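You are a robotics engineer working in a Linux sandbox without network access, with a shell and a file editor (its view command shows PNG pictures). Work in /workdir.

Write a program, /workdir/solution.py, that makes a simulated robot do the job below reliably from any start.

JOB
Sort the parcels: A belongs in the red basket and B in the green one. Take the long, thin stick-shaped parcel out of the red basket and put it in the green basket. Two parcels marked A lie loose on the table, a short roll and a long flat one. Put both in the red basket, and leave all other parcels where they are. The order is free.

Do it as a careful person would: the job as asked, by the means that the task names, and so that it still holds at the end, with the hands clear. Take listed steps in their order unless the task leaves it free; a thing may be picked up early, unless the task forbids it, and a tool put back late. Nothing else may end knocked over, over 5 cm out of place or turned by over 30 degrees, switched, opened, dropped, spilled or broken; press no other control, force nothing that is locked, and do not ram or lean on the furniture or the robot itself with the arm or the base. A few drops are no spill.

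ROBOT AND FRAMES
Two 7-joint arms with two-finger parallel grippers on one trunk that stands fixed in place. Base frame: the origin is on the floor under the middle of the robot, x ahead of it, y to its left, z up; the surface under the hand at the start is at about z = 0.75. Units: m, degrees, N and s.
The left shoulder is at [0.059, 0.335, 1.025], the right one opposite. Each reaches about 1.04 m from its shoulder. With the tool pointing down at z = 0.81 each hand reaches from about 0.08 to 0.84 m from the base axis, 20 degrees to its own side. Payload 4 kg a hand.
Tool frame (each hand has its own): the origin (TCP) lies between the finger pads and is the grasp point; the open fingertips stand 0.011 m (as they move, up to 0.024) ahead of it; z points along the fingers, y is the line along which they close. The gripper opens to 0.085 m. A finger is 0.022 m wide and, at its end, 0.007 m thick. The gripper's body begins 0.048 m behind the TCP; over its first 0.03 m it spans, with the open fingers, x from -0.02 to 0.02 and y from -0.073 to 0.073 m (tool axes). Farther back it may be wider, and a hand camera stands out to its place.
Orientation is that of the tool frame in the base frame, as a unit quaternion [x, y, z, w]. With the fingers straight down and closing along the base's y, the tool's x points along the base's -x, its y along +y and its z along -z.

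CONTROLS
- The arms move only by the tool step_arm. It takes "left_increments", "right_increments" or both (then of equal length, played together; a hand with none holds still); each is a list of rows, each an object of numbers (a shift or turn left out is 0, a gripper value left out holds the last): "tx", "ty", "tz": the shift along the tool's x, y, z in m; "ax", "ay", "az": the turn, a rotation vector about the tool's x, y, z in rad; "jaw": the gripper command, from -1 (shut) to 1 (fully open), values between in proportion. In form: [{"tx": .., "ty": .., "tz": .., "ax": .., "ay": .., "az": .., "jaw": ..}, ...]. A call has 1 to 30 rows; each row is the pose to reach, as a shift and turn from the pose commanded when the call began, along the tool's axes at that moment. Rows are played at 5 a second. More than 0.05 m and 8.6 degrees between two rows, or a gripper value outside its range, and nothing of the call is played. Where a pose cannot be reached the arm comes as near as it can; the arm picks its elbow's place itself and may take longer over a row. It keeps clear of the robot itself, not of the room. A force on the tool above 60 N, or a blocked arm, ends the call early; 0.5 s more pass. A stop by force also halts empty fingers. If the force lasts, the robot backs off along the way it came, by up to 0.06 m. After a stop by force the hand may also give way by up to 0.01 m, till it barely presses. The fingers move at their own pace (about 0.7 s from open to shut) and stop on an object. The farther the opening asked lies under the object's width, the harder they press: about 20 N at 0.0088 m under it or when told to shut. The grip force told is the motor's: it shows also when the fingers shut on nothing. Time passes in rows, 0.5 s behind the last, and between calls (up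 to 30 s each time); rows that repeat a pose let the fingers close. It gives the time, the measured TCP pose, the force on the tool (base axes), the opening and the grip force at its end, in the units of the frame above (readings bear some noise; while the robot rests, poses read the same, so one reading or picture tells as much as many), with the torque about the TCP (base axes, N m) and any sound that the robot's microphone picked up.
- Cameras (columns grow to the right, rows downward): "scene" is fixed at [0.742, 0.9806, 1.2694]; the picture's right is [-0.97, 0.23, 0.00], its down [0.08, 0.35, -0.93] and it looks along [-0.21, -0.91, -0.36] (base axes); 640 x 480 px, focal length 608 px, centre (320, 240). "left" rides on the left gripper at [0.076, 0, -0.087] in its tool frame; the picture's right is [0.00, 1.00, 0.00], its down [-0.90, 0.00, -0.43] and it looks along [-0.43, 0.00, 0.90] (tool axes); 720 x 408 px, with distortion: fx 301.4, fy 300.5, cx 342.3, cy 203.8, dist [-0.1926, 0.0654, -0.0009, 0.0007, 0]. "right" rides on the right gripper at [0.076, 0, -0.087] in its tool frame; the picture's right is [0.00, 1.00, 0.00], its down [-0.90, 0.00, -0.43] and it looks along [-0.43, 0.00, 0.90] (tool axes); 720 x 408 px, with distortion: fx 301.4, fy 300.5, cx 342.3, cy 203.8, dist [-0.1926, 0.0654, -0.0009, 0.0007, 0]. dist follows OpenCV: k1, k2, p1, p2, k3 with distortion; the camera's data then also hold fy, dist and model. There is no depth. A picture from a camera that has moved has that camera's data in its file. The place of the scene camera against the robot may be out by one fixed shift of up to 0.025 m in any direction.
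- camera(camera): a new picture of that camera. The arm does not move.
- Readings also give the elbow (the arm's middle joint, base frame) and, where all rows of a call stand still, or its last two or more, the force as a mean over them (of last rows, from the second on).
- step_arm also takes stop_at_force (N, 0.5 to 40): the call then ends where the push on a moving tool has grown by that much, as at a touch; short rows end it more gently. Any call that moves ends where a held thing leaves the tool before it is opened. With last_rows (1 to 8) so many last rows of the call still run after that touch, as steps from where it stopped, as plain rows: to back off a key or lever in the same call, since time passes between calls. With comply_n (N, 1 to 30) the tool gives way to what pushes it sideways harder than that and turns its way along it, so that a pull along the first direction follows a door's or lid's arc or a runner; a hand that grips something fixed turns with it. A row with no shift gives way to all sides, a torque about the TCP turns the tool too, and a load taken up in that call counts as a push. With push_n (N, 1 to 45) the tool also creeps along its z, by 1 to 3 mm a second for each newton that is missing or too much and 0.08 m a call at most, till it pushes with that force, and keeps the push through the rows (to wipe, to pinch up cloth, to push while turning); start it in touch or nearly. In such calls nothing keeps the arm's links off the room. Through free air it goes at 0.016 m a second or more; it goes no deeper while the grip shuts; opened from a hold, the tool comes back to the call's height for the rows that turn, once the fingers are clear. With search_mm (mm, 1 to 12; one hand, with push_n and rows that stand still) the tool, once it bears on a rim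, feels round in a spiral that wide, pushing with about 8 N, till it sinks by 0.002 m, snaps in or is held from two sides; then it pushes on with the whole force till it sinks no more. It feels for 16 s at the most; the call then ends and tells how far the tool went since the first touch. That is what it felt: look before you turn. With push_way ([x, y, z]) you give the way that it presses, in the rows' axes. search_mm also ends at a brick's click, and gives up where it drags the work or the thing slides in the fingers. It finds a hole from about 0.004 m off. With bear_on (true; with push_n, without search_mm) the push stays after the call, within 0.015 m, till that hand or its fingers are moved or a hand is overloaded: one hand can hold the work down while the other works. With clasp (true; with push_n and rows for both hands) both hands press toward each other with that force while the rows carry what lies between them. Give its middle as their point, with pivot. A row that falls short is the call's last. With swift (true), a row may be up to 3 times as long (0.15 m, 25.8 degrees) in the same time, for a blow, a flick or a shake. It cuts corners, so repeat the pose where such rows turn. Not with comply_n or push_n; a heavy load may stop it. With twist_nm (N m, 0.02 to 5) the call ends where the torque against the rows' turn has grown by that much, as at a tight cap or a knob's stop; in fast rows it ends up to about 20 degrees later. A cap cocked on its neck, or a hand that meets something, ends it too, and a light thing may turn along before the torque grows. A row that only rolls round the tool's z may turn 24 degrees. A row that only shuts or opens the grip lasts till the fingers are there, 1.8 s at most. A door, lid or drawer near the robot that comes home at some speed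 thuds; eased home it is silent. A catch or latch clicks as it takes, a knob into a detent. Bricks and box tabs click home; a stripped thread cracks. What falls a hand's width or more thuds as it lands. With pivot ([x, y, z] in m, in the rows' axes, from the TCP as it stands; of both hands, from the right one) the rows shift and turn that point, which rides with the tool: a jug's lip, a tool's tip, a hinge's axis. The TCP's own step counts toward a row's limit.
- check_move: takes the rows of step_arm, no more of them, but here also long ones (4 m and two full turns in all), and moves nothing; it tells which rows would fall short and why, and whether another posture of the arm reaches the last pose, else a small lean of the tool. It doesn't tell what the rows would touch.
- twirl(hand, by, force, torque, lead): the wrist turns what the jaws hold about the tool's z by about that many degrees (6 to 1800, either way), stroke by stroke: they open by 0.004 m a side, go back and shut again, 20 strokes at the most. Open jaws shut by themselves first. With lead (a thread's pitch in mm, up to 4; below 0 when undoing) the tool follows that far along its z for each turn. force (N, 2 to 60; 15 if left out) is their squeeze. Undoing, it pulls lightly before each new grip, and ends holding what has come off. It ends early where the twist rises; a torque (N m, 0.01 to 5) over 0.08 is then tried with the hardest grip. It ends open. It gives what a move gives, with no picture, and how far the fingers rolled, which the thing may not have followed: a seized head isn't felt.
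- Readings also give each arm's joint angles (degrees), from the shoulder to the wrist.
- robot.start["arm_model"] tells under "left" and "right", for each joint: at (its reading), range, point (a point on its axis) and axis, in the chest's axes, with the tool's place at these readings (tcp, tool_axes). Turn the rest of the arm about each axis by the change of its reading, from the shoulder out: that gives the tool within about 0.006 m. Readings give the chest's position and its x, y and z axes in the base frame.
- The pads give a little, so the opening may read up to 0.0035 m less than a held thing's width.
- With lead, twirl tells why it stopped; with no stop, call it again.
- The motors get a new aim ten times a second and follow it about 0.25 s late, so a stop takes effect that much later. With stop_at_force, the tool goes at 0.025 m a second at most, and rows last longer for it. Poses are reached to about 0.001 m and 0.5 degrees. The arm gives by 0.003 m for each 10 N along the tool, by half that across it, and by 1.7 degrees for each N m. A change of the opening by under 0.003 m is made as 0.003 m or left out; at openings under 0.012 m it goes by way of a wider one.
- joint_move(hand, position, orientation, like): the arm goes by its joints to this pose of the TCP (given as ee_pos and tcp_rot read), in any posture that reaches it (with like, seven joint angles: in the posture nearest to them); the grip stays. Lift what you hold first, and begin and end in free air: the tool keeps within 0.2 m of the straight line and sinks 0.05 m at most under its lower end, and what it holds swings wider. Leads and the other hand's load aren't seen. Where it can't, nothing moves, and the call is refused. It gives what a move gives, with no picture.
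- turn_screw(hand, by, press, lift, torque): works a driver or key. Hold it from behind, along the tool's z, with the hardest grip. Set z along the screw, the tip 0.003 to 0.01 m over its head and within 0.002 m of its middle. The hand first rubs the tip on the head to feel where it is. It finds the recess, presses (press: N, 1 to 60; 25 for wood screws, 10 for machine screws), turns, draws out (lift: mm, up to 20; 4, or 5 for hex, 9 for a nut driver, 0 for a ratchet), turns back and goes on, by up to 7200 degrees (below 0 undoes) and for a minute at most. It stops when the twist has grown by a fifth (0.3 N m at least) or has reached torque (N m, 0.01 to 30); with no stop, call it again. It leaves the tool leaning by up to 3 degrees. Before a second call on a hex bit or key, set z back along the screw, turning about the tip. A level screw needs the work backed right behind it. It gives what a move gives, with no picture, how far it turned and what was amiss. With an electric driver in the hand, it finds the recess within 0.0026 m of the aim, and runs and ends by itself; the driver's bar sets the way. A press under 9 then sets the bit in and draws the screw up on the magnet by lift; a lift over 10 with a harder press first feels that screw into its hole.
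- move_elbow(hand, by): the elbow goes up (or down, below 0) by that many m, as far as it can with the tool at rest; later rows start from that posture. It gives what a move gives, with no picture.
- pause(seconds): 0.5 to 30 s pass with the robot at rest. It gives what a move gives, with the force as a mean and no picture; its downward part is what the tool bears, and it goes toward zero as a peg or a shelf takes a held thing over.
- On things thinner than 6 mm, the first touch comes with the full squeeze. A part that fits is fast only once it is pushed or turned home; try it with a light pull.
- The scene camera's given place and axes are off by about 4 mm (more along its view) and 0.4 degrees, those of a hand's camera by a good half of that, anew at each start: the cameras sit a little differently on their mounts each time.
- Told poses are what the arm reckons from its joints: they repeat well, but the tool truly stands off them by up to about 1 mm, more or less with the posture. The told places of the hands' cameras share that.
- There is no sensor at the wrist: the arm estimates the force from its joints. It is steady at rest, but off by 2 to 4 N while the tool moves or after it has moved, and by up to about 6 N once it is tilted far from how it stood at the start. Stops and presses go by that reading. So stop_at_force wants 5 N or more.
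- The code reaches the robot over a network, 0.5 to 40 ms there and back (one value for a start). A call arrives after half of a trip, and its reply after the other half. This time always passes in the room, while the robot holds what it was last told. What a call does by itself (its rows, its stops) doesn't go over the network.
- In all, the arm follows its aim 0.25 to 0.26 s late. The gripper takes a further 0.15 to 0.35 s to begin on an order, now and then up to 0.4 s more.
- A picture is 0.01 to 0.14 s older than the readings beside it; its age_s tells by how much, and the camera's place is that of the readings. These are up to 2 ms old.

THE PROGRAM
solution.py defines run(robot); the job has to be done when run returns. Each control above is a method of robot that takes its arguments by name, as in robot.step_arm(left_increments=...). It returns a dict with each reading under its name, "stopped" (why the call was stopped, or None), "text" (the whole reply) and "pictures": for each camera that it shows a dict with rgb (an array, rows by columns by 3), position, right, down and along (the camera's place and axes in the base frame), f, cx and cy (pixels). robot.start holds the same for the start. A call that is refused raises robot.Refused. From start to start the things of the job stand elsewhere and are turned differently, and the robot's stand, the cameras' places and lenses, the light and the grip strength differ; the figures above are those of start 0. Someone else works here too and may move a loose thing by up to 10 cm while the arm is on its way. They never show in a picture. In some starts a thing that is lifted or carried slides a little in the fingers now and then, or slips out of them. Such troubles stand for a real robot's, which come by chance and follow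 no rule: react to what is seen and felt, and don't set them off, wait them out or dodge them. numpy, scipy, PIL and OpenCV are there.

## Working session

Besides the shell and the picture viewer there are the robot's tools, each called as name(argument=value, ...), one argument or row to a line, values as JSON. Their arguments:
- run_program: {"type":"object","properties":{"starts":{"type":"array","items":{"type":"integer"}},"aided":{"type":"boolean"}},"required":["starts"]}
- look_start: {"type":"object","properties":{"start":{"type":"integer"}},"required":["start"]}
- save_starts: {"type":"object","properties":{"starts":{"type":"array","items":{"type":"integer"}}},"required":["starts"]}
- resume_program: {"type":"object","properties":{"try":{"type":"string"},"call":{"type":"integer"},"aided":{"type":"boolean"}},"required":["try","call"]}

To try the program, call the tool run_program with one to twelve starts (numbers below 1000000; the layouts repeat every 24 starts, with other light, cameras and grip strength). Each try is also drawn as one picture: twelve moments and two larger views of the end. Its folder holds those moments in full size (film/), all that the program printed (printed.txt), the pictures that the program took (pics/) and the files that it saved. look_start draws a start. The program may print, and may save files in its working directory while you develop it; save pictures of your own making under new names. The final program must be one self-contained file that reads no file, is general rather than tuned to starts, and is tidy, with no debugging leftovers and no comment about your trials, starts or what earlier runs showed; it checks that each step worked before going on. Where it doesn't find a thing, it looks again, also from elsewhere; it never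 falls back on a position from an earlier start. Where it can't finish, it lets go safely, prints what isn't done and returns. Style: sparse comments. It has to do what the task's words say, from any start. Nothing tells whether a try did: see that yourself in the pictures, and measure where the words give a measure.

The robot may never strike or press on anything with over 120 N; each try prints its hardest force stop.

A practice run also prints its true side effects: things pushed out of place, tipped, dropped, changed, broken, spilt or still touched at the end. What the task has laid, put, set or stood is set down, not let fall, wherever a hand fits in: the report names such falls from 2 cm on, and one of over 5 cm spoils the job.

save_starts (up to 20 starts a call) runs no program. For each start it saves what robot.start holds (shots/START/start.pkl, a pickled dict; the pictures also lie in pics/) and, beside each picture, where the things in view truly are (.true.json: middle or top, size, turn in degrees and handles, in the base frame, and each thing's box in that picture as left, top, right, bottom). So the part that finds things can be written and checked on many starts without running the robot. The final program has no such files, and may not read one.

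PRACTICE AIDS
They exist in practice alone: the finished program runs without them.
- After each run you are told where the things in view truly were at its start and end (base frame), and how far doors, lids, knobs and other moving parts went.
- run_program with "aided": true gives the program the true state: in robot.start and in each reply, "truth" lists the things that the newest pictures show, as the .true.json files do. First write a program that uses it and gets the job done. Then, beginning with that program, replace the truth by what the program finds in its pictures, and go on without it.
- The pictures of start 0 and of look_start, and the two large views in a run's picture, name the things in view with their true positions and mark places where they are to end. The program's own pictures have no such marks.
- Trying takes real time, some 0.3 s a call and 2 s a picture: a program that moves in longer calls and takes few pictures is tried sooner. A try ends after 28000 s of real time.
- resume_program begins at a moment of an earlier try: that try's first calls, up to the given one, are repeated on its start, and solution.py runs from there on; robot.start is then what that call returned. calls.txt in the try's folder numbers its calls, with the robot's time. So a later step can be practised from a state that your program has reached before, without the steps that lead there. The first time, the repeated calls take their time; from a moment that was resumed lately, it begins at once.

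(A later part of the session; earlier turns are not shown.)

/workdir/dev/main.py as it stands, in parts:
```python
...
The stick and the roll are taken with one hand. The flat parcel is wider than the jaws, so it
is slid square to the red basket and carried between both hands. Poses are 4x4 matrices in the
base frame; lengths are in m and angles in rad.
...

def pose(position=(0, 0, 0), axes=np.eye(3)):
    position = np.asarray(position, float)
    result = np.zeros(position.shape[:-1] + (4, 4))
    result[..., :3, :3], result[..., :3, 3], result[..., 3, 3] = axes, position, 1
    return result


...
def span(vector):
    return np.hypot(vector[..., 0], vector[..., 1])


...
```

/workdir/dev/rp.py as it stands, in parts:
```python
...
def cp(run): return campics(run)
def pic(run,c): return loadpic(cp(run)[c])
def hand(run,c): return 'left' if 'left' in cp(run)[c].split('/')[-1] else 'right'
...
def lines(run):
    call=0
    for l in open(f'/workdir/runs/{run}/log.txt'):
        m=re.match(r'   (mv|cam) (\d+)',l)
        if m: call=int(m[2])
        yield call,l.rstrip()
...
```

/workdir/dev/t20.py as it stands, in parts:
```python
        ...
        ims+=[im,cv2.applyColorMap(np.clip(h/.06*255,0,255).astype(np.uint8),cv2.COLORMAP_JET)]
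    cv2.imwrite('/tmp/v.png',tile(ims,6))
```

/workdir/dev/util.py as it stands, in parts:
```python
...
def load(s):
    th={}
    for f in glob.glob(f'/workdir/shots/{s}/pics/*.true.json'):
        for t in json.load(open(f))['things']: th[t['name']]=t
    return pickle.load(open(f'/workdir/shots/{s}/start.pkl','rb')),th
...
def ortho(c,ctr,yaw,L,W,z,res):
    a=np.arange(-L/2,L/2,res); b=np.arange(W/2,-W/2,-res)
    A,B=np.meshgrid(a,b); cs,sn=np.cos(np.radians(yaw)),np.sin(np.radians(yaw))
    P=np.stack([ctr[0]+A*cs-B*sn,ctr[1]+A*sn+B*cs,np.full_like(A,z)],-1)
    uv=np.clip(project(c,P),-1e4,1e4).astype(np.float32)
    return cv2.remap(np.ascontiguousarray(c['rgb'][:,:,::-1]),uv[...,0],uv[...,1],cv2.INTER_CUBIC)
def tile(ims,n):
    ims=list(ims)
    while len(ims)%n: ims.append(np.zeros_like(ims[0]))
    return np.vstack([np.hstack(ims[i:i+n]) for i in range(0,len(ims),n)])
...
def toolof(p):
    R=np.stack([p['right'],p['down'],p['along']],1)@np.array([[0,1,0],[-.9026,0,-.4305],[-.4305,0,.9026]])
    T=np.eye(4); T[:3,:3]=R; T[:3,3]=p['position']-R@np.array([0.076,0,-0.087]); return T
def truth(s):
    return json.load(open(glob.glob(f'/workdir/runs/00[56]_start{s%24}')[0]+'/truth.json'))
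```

```bash
cd /workdir/dev && ls ../runs/034_start88; cat > t26.py <<'E'
from rp import *
import os,sys
runs=[os.path.basename(d) for a in sys.argv[1:] for d in sorted(glob.glob('/workdir/runs/'+a))]
for run in runs:
    cs=sorted(cp(run)); o=[]
    for i,c in enumerate(cs):
        j=json.load(open(cp(run)[c][:-4]+'.json')); T=toolof({k:np.array(j[k]) for k in ('position','right','down','along')})
        if T[2,3]<.80: o.append(f'{c}{hand(run,c)[0]}({T[0,3]:.2f},{T[1,3]:.2f})+{cs[i+1]-c}'.replace('0.','.'))
        elif abs(T[2,3]-.928)<.012: o.append('over')
    print(run[9:],*o)
E
python3 -W ignore t26.py '033*' '034*' 031_start78 031_start84 031_start85
python3 -W ignore - <<'E'
from rp import *
ims=[]
for run in ('033_start87','034_start89','034_start2432'):
    cs=sorted(cp(run)); red=truth(int(run.split('start')[1]))['red basket']; ctr=red.get('centre') or red['top']
    over=[c for c in cs if (p:=json.load(open(cp(run)[c][:-4]+'.json'))['position']) and abs(p[2]-1.12)<.01 and M.span(np.array(p)-ctr)<.1]
    for c in (over[-10],over[-5],over[-2]):
        im=ortho(pic(run,c),ctr,-90,.44,.36,.78,.0013); im=np.clip(im*(110/im.mean()),0,255).astype(np.uint8); cv2.putText(im,f'{run[9:]} call {c}',(4,16),0,.5,(0,255,255),2); ims.append(im)
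cv2.imwrite('/tmp/v.png',tile(ims,3))
E
```

```text
calls.txt
film
film.png
pics
printed.txt
solution.py
87 36l(.65,.20)+6 67l(.65,.20)+10 84r(.46,.03)+5 over 122l(.47,.24)+4 over 149l(.39,.53)+8 164r(.46,.14)+6 over
1211 36l(.65,.20)+11 53r(.49,-.07)+4 over 92l(.32,-.16)+5 over 121l(.40,.18)+8 136r(.45,.14)+6 over
2432 36l(.70,.10)+10 53r(.47,.07)+5 over 105r(.56,-.06)+5 over 134l(.54,.31)+7 148r(.50,.14)+6 over
35045 36l(.71,.15)+10 75r(.55,.12)+5 over 123r(.67,-.06)+10 140l(.55,-.06)+4 over 167l(.48,.50)+8 182r(.50,.15)+6 over
470022 36l(.74,.20)+9 52r(.54,.01)+5 73r(.59,-.08)+5 over 112r(.58,.14)+11 129l(.54,.14)+5 over 158l(.48,.45)+7 172r(.56,.14)+6 over
581001 36l(.71,.07)+9 52r(.42,.09)+5 over 91r(.46,-.49)+5 over 122l(.41,-.14)+7 136r(.45,.14)+6 over
692035 36l(.70,.10)+10 53r(.50,.11)+6 over 93r(.45,-.34)+9 109l(.44,-.14)+5 over 137l(.50,.38)+8 152r(.50,.14)+6 over
803020 36l(.70,.10)+10 79r(.49,-.20)+5 over 118r(.43,-.14)+9 134l(.50,-.14)+5 over 162r(.50,-.02)+6 over
88 36l(.72,.12)+11 53r(.44,-.10)+6 75r(.42,-.10)+5 over 114l(.54,-.01)+11 131l(.44,.01)+4 over 158l(.39,.32)+7 172r(.45,.14)+6 over
89 36l(.69,.20)+10 52r(.48,-.19)+5 over 90l(.45,.02)+9 105l(.50,-.00)+4 over 132r(.51,.17)+6 over
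90 36l(.76,.07)+10 53r(.53,.15)+5 over 93r(.46,-.38)+11 110l(.47,.10)+7 133l(.54,.10)+5 over 163l(.43,-.08)+8 178r(.50,.11)+6 over
78 36l(.83,.17)+6 67l(.78,.20)+10 84r(.49,.08)+5 over 123r(.58,.14)+13 142l(.54,.13)+6 164l(.49,.12)+7 187l(.61,.23)+6 209l(.61,.24)+7 236l(.68,-.04)+5 over 264l(.45,.45)+7 278r(.54,.14)+6 over
84 36l(.74,.10)+10 52r(.54,-.13)+5 over 90l(.53,.01)+5 over 118l(.50,.28)+8 133r(.56,.14)+6 over
85 36l(.70,.20)+9 52r(.52,.04)+5 75r(.43,.08)+5 over 115r(.42,-.15)+9 131l(.47,-.14)+5 over 159l(.51,.32)+7 173r(.51,.14)+6 over
```

View /tmp/v.png

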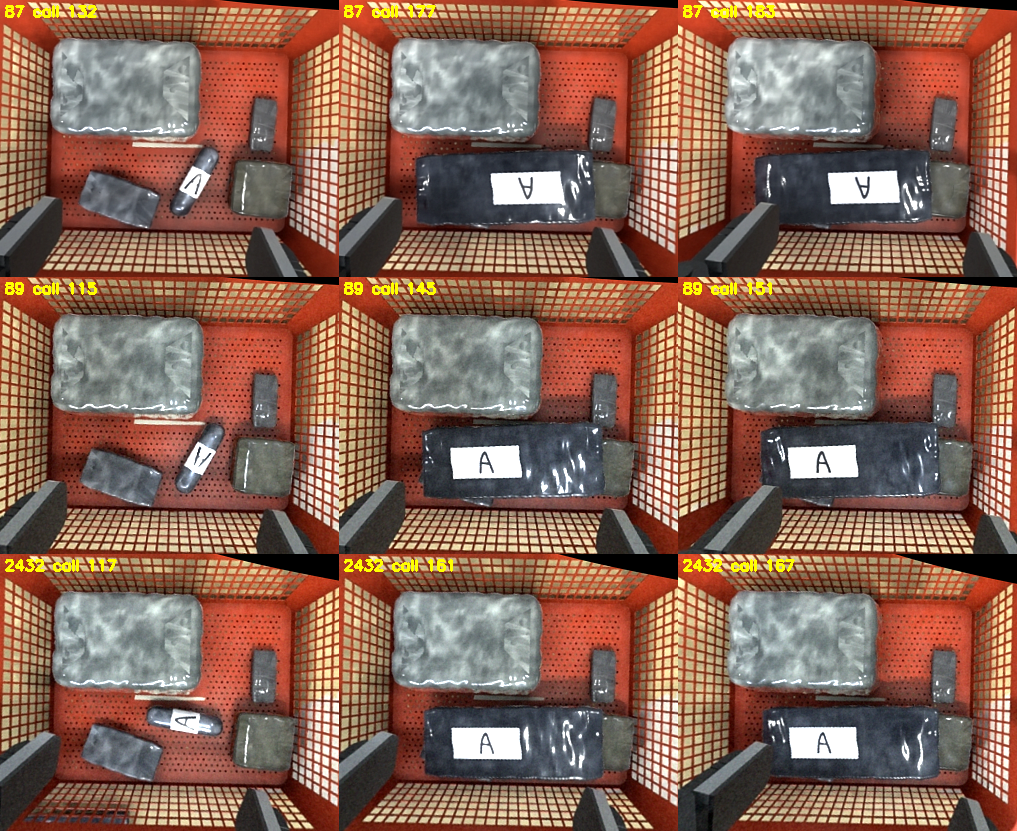

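```bash
cd /workdir/dev && python3 -W ignore - <<'E'
from rp import *
ims=[]
for run,c in (('033_start87',36),('034_start88',53),('034_start90',110),('034_start470022',52),('034_start35045',52),('034_start803020',54)):
    cs=sorted(cp(run)); a=max(k for k in cs if k<=c); nxt=[k for k in cs if k>a]
    b=[k for k in nxt if toolof(pic(run,k))[2,3]<.9][0]
    print(run,[(k,np.round(toolof(pic(run,k))[:3,3],2).tolist()) for k in cs if a-8<=k<=b and toolof(pic(run,k))[2,3]<.9],nxt[0]-a)
    for k in (a,b):
        im=cv2.resize(cv2.imread(cp(run)[k]),(360,204)); im=np.clip(im*(110/im.mean()),0,255).astype(np.uint8); cv2.putText(im,f'{run[9:]} call {k}',(4,16),0,.5,(0,0,255),2); ims.append(im)
cv2.imwrite('/tmp/v.png',tile(ims,4))
for r in ('034_start35045','034_start2432'): print([(k,np.round(toolof(pic(r,k))[:3,3],2).tolist()) for k in sorted(cp(r)) if 76<k<124 and toolof(pic(r,k))[2,3]<.9])
E
for x in 033_start87:36,41 034_start88:53,58 034_start90:110,116 034_start35045:49,55 034_start803020:49,56 031_start78:36,41; do echo $x $(sed -n ${x#*:}p ../runs/${x%:*}/calls.txt | awk '{print $2}'); done
```

```text
033_start87 [(33, [0.65, 0.2, 0.87]), (36, [0.65, 0.2, 0.79]), (64, [0.65, 0.2, 0.88])] 6
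034_start88 [(50, [0.41, -0.09, 0.86]), (53, [0.44, -0.1, 0.78]), (72, [0.38, -0.07, 0.86])] 6
034_start90 [(107, [0.44, 0.08, 0.86]), (110, [0.47, 0.1, 0.78]), (130, [0.51, 0.1, 0.86])] 7
034_start470022 [(49, [0.51, 0.04, 0.85]), (52, [0.54, 0.01, 0.78]), (70, [0.55, -0.04, 0.85])] 5
034_start35045 [(50, [0.5, 0.15, 0.87]), (72, [0.53, 0.15, 0.86])] 7
034_start803020 [(49, [0.53, -0.15, 0.87]), (76, [0.49, -0.16, 0.86])] 8
[(120, [0.65, -0.09, 0.86]), (123, [0.67, -0.06, 0.78])]
[(89, [0.54, 0.03, 0.88]), (102, [0.57, -0.11, 0.85]), (105, [0.56, -0.06, 0.78])]
033_start87:36,41 57.5 59.9 61.3 62.4 65.3 68.2
034_start88:53,58 112.7 115.2 116.6 118.0 121.2 124.3
034_start90:110,116 223.5 225.8 227.7 229.4 231.3 234.2 237.4
034_start35045:49,55 106.3 106.3 109.5 111.6 112.7 115.0 119.3
034_start803020:49,56 104.8 108.0 110.0 111.1 112.8 114.2 117.1 119.3
031_start78:36,41 63.0 65.3 67.1 68.4 71.9 75.4
```

View /tmp/v.png

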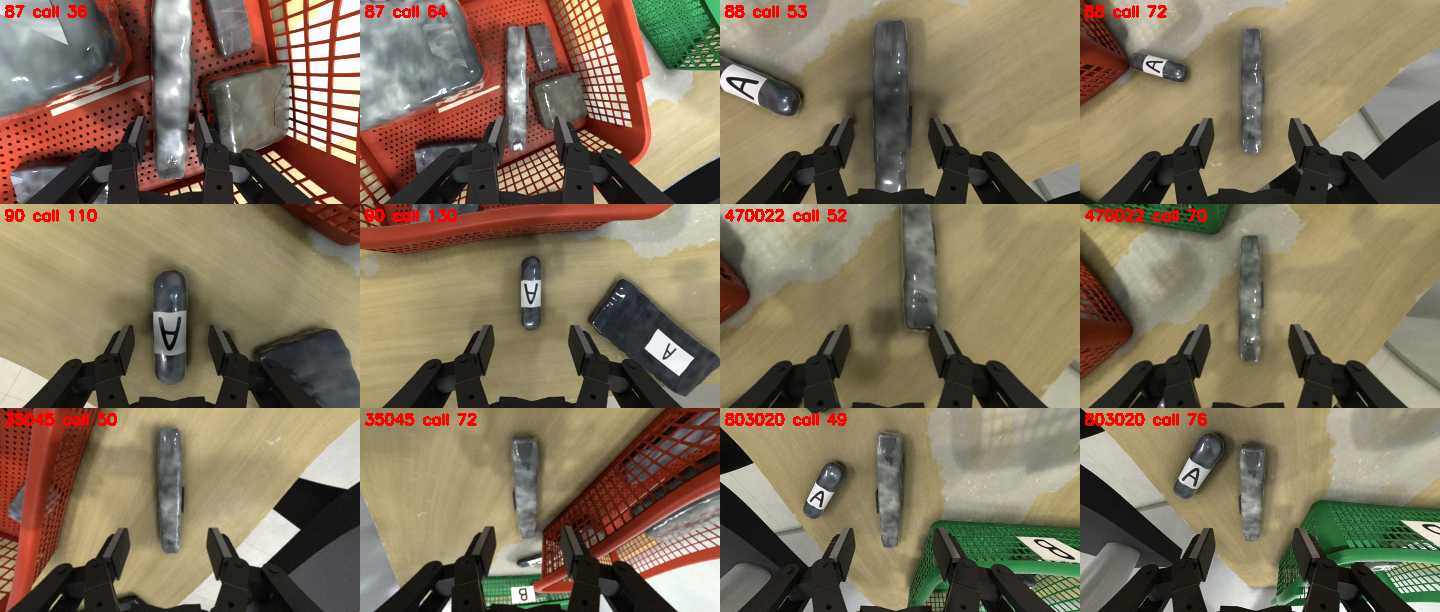

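```bash
cd /workdir && cmp solution.py dev/main.py && cp solution.py dev/final.py && cat > solution.py <<'E'
def run(robot):
    s=robot.start
    print(s['stopped'],[(h,s[h+'_ee_pos'],s[h+'_width'],s[h+'_force']) for h in ('left','right') if s[h+'_ee_pos'][2]<1])
E
```

```text
(no output)
```

resume_program(
  try="034_start88",
  call=55,
)

```text
start 88: the program ran to its end; ended at 117 s after 0 calls; force stops 0; side effects: none; picture: runs/035_start88/film.png
truly, at the start (base frame, m): thin stick parcel middle [0.694, 0.134, 0.766], turned -20.0 degrees; green basket top [0.851, -0.258, 0.754], turned -78.0 degrees; long flat parcel middle [0.41, 0.322, 0.76], turned -71.0 degrees; red basket top [0.713, 0.195, 0.754], turned -91.0 degrees; short roll parcel middle [0.543, -0.009, 0.761], turned -143.0 degrees; small flat parcel middle [0.63, 0.263, 0.761], turned -109.0 degrees; square parcel middle [0.648, 0.076, 0.77], turned -96.0 degrees; red basket middle [0.713, 0.195, 0.81], turned -91.0 degrees
truly, at the end (base frame, m): thin stick parcel middle [0.425, -0.103, 0.762], turned -37.0 degrees; green basket top [0.851, -0.258, 0.754], turned -78.0 degrees; long flat parcel middle [0.41, 0.322, 0.76], turned -71.0 degrees; red basket top [0.713, 0.195, 0.754], turned -91.0 degrees; short roll parcel middle [0.543, -0.009, 0.761], turned -143.0 degrees; square parcel middle [0.648, 0.076, 0.77], turned -96.0 degrees; tiny parcel middle [0.734, 0.069, 0.761], turned -2.0 degrees; parcel 4253 8915 middle [0.776, -0.177, 0.771], turned -81.0 degrees; red basket middle [0.713, 0.195, 0.81], turned -91.0 degrees; small flat parcel middle [0.63, 0.263, 0.761], turned -109.0 degrees
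stopped in row 6 (right hand): the held thing left the tool; the commanded pose is now the measured one [('right', [0.4165, -0.089, 0.8478], 0.0, [-1.8, 1.4, 0.9])]
```

resume_program(
  try="034_start90",
  call=113,
)

```text
start 90: the program ran to its end; ended at 229 s after 0 calls; force stops 0; side effects: parcel roll is still touched; picture: runs/036_start90/film.png
truly, at the start (base frame, m): thin stick parcel middle [0.744, 0.084, 0.766], turned -20.0 degrees; green basket top [0.851, -0.465, 0.754], turned 133.0 degrees; long flat parcel middle [0.445, -0.091, 0.76], turned 46.0 degrees; red basket top [0.763, 0.145, 0.754], turned -91.0 degrees; short roll parcel middle [0.468, -0.377, 0.761], turned -21.0 degrees
truly, at the end (base frame, m): thin stick parcel middle [0.79, -0.411, 0.766], turned -140.0 degrees; green basket top [0.851, -0.465, 0.754], turned 133.0 degrees; long flat parcel middle [0.445, -0.091, 0.76], turned 46.0 degrees; red basket top [0.763, 0.145, 0.754], turned -91.0 degrees; short roll parcel middle [0.443, 0.086, 0.917], turned 30.0 degrees; square parcel middle [0.698, 0.026, 0.77], turned -96.0 degrees; small flat parcel middle [0.68, 0.213, 0.761], turned -109.0 degrees; red basket middle [0.763, 0.145, 0.81], turned -91.0 degrees; tiny parcel middle [0.784, 0.019, 0.761], turned -2.0 degrees; big parcel middle [0.824, 0.197, 0.786], turned -92.0 degrees
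truly, parts that move: right drawer of the table slides from 0 (shut) to 310 (open) mm: 0 at the start, 0 to 0 on the way, 0 at the end
None [('left', [0.4353, 0.0816, 0.935], 0.0291, [1.3, 0.7, 1.4])]
```

resume_program(
  try="033_start87",
  call=38,
)

```text
start 87: the program ran to its end; ended at 61 s after 0 calls; force stops 0; side effects: thin stick parcel was let fall 4 cm into its place; picture: runs/037_start87/film.png
truly, at the start (base frame, m): thin stick parcel middle [0.694, 0.184, 0.766], turned -20.0 degrees; green basket top [0.78, -0.265, 0.754], turned 117.0 degrees; long flat parcel middle [0.401, 0.515, 0.76], turned 20.0 degrees; red basket top [0.713, 0.245, 0.754], turned -91.0 degrees; short roll parcel middle [0.476, 0.237, 0.761], turned 80.0 degrees; small flat parcel middle [0.63, 0.313, 0.761], turned -109.0 degrees; red basket middle [0.713, 0.245, 0.81], turned -91.0 degrees; square parcel middle [0.648, 0.126, 0.77], turned -96.0 degrees; big parcel middle [0.774, 0.297, 0.786], turned -92.0 degrees; left drawer of the table middle [0.498, 0.36, 0.655], slid to 0.0 (shut 0.0, open 0.31)
truly, at the end (base frame, m): thin stick parcel middle [0.689, 0.18, 0.766], turned -23.0 degrees; green basket top [0.78, -0.265, 0.754], turned 117.0 degrees; long flat parcel middle [0.401, 0.515, 0.76], turned 20.0 degrees; red basket top [0.713, 0.245, 0.754], turned -91.0 degrees; short roll parcel middle [0.476, 0.237, 0.761], turned 80.0 degrees; red basket middle [0.713, 0.245, 0.81], turned -91.0 degrees; square parcel middle [0.648, 0.125, 0.77], turned -96.0 degrees; tiny parcel middle [0.733, 0.117, 0.761], turned -6.0 degrees; small flat parcel middle [0.63, 0.313, 0.761], turned -109.0 degrees; big parcel middle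 [0.774, 0.297, 0.786], turned -92.0 degrees; left drawer of the table middle [0.498, 0.36, 0.655], slid to 0.0 (shut 0.0, open 0.31)
truly, parts that move: left drawer of the table slides from 0 (shut) to 310 (open) mm: 0 at the start, 0 to 0 on the way, 0 at the end; right drawer of the table slides from 0 (shut) to 310 (open) mm: 0 at the start, 0 to 0 on the way, 0 at the end
stopped in row 6 (left hand): the held thing left the tool; the commanded pose is now the measured one [('left', [0.6537, 0.1999, 0.858], 0.0, [1.2, -0.4, 1.1])]
```

resume_program(
  try="034_start35045",
  call=53,
)

```text
start 35045: the program ran to its end; ended at 113 s after 0 calls; force stops 0; side effects: parcel stick is still touched; picture: runs/038_start35045/film.png
truly, at the start (base frame, m): thin stick parcel middle [0.744, 0.134, 0.766], turned -20.0 degrees; long flat parcel middle [0.473, 0.507, 0.76], turned 60.0 degrees; red basket top [0.763, 0.195, 0.754], turned -91.0 degrees; short roll parcel middle [0.678, -0.059, 0.761], turned 52.0 degrees; small flat parcel middle [0.68, 0.263, 0.761], turned -109.0 degrees
truly, at the end (base frame, m): thin stick parcel middle [0.556, 0.111, 0.762], turned -59.0 degrees; long flat parcel middle [0.473, 0.507, 0.76], turned 60.0 degrees; red basket top [0.763, 0.195, 0.754], turned -91.0 degrees; short roll parcel middle [0.678, -0.059, 0.761], turned 52.0 degrees; small flat parcel middle [0.68, 0.263, 0.761], turned -109.0 degrees; square parcel middle [0.698, 0.075, 0.77], turned -96.0 degrees; red basket middle [0.763, 0.195, 0.81], turned -91.0 degrees; tiny parcel middle [0.784, 0.069, 0.761], turned -2.0 degrees; big parcel middle [0.824, 0.247, 0.786], turned -92.0 degrees
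stopped in row 3 (right hand): the force on the tool changed by as much as was asked; the commanded pose now lies on the row's line, as far along as the tool got [('right', [0.4989, 0.1534, 0.7904], 0.0664, [0.3, -0.4, 1.7])]
```

resume_program(
  try="034_start803020",
  call=52,
)

```text
start 803020: the program ran to its end; ended at 111 s after 0 calls; force stops 0; side effects: parcel stick is still touched; picture: runs/039_start803020/film.png
truly, at the start (base frame, m): thin stick parcel middle [0.744, 0.084, 0.766], turned -20.0 degrees; green basket top [0.689, -0.413, 0.754], turned 161.0 degrees; long flat parcel middle [0.488, 0.068, 0.76], turned -80.0 degrees; red basket top [0.763, 0.145, 0.754], turned -91.0 degrees; short roll parcel middle [0.427, -0.142, 0.761], turned -143.0 degrees; square parcel middle [0.698, 0.026, 0.77], turned -96.0 degrees; small flat parcel middle [0.68, 0.213, 0.761], turned -109.0 degrees; red basket middle [0.763, 0.145, 0.81], turned -91.0 degrees
truly, at the end (base frame, m): thin stick parcel middle [0.479, -0.217, 0.762], turned -104.0 degrees; green basket top [0.689, -0.413, 0.754], turned 161.0 degrees; long flat parcel middle [0.488, 0.068, 0.76], turned -80.0 degrees; red basket top [0.763, 0.145, 0.754], turned -91.0 degrees; short roll parcel middle [0.427, -0.142, 0.761], turned -143.0 degrees; square parcel middle [0.698, 0.025, 0.77], turned -96.0 degrees; green basket middle [0.689, -0.413, 0.81], turned 161.0 degrees; tiny parcel middle [0.784, 0.019, 0.761], turned -2.0 degrees; parcel 4253 8915 middle [0.797, -0.39, 0.771], turned 158.0 degrees; red basket middle [0.763, 0.145, 0.81], turned -91.0 degrees; parcel 2041 4531 middle [0.76, -0.499, 0.775], turned 165.0 degrees; small flat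 parcel middle [0.68, 0.213, 0.761], turned -109.0 degrees
stopped in row 3 (right hand): the force on the tool changed by as much as was asked; the commanded pose now lies on the row's line, as far along as the tool got [('right', [0.5223, -0.1664, 0.793], 0.0664, [0.0, -1.4, 2.9])]
```

```bash
cd /workdir && cp dev/final.py solution.py && cmp solution.py runs/034_start88/solution.py && echo restored && python3 -c "import solution; print(solution.run)"; rm -rf __pycache__
```

```text
restored
<function run at 0x7f2cce00d580>
```

```bash
cd /workdir && cmp solution.py dev/final.py && cmp solution.py runs/034_start88/solution.py && echo same && python -c "import ast;ast.parse(open('solution.py').read());print('parses')" && wc -l solution.py && grep -nE "open\(|pickle|truth|imwrite|\.save\(" solution.py
```

```text
same
parses
1428 solution.py
```

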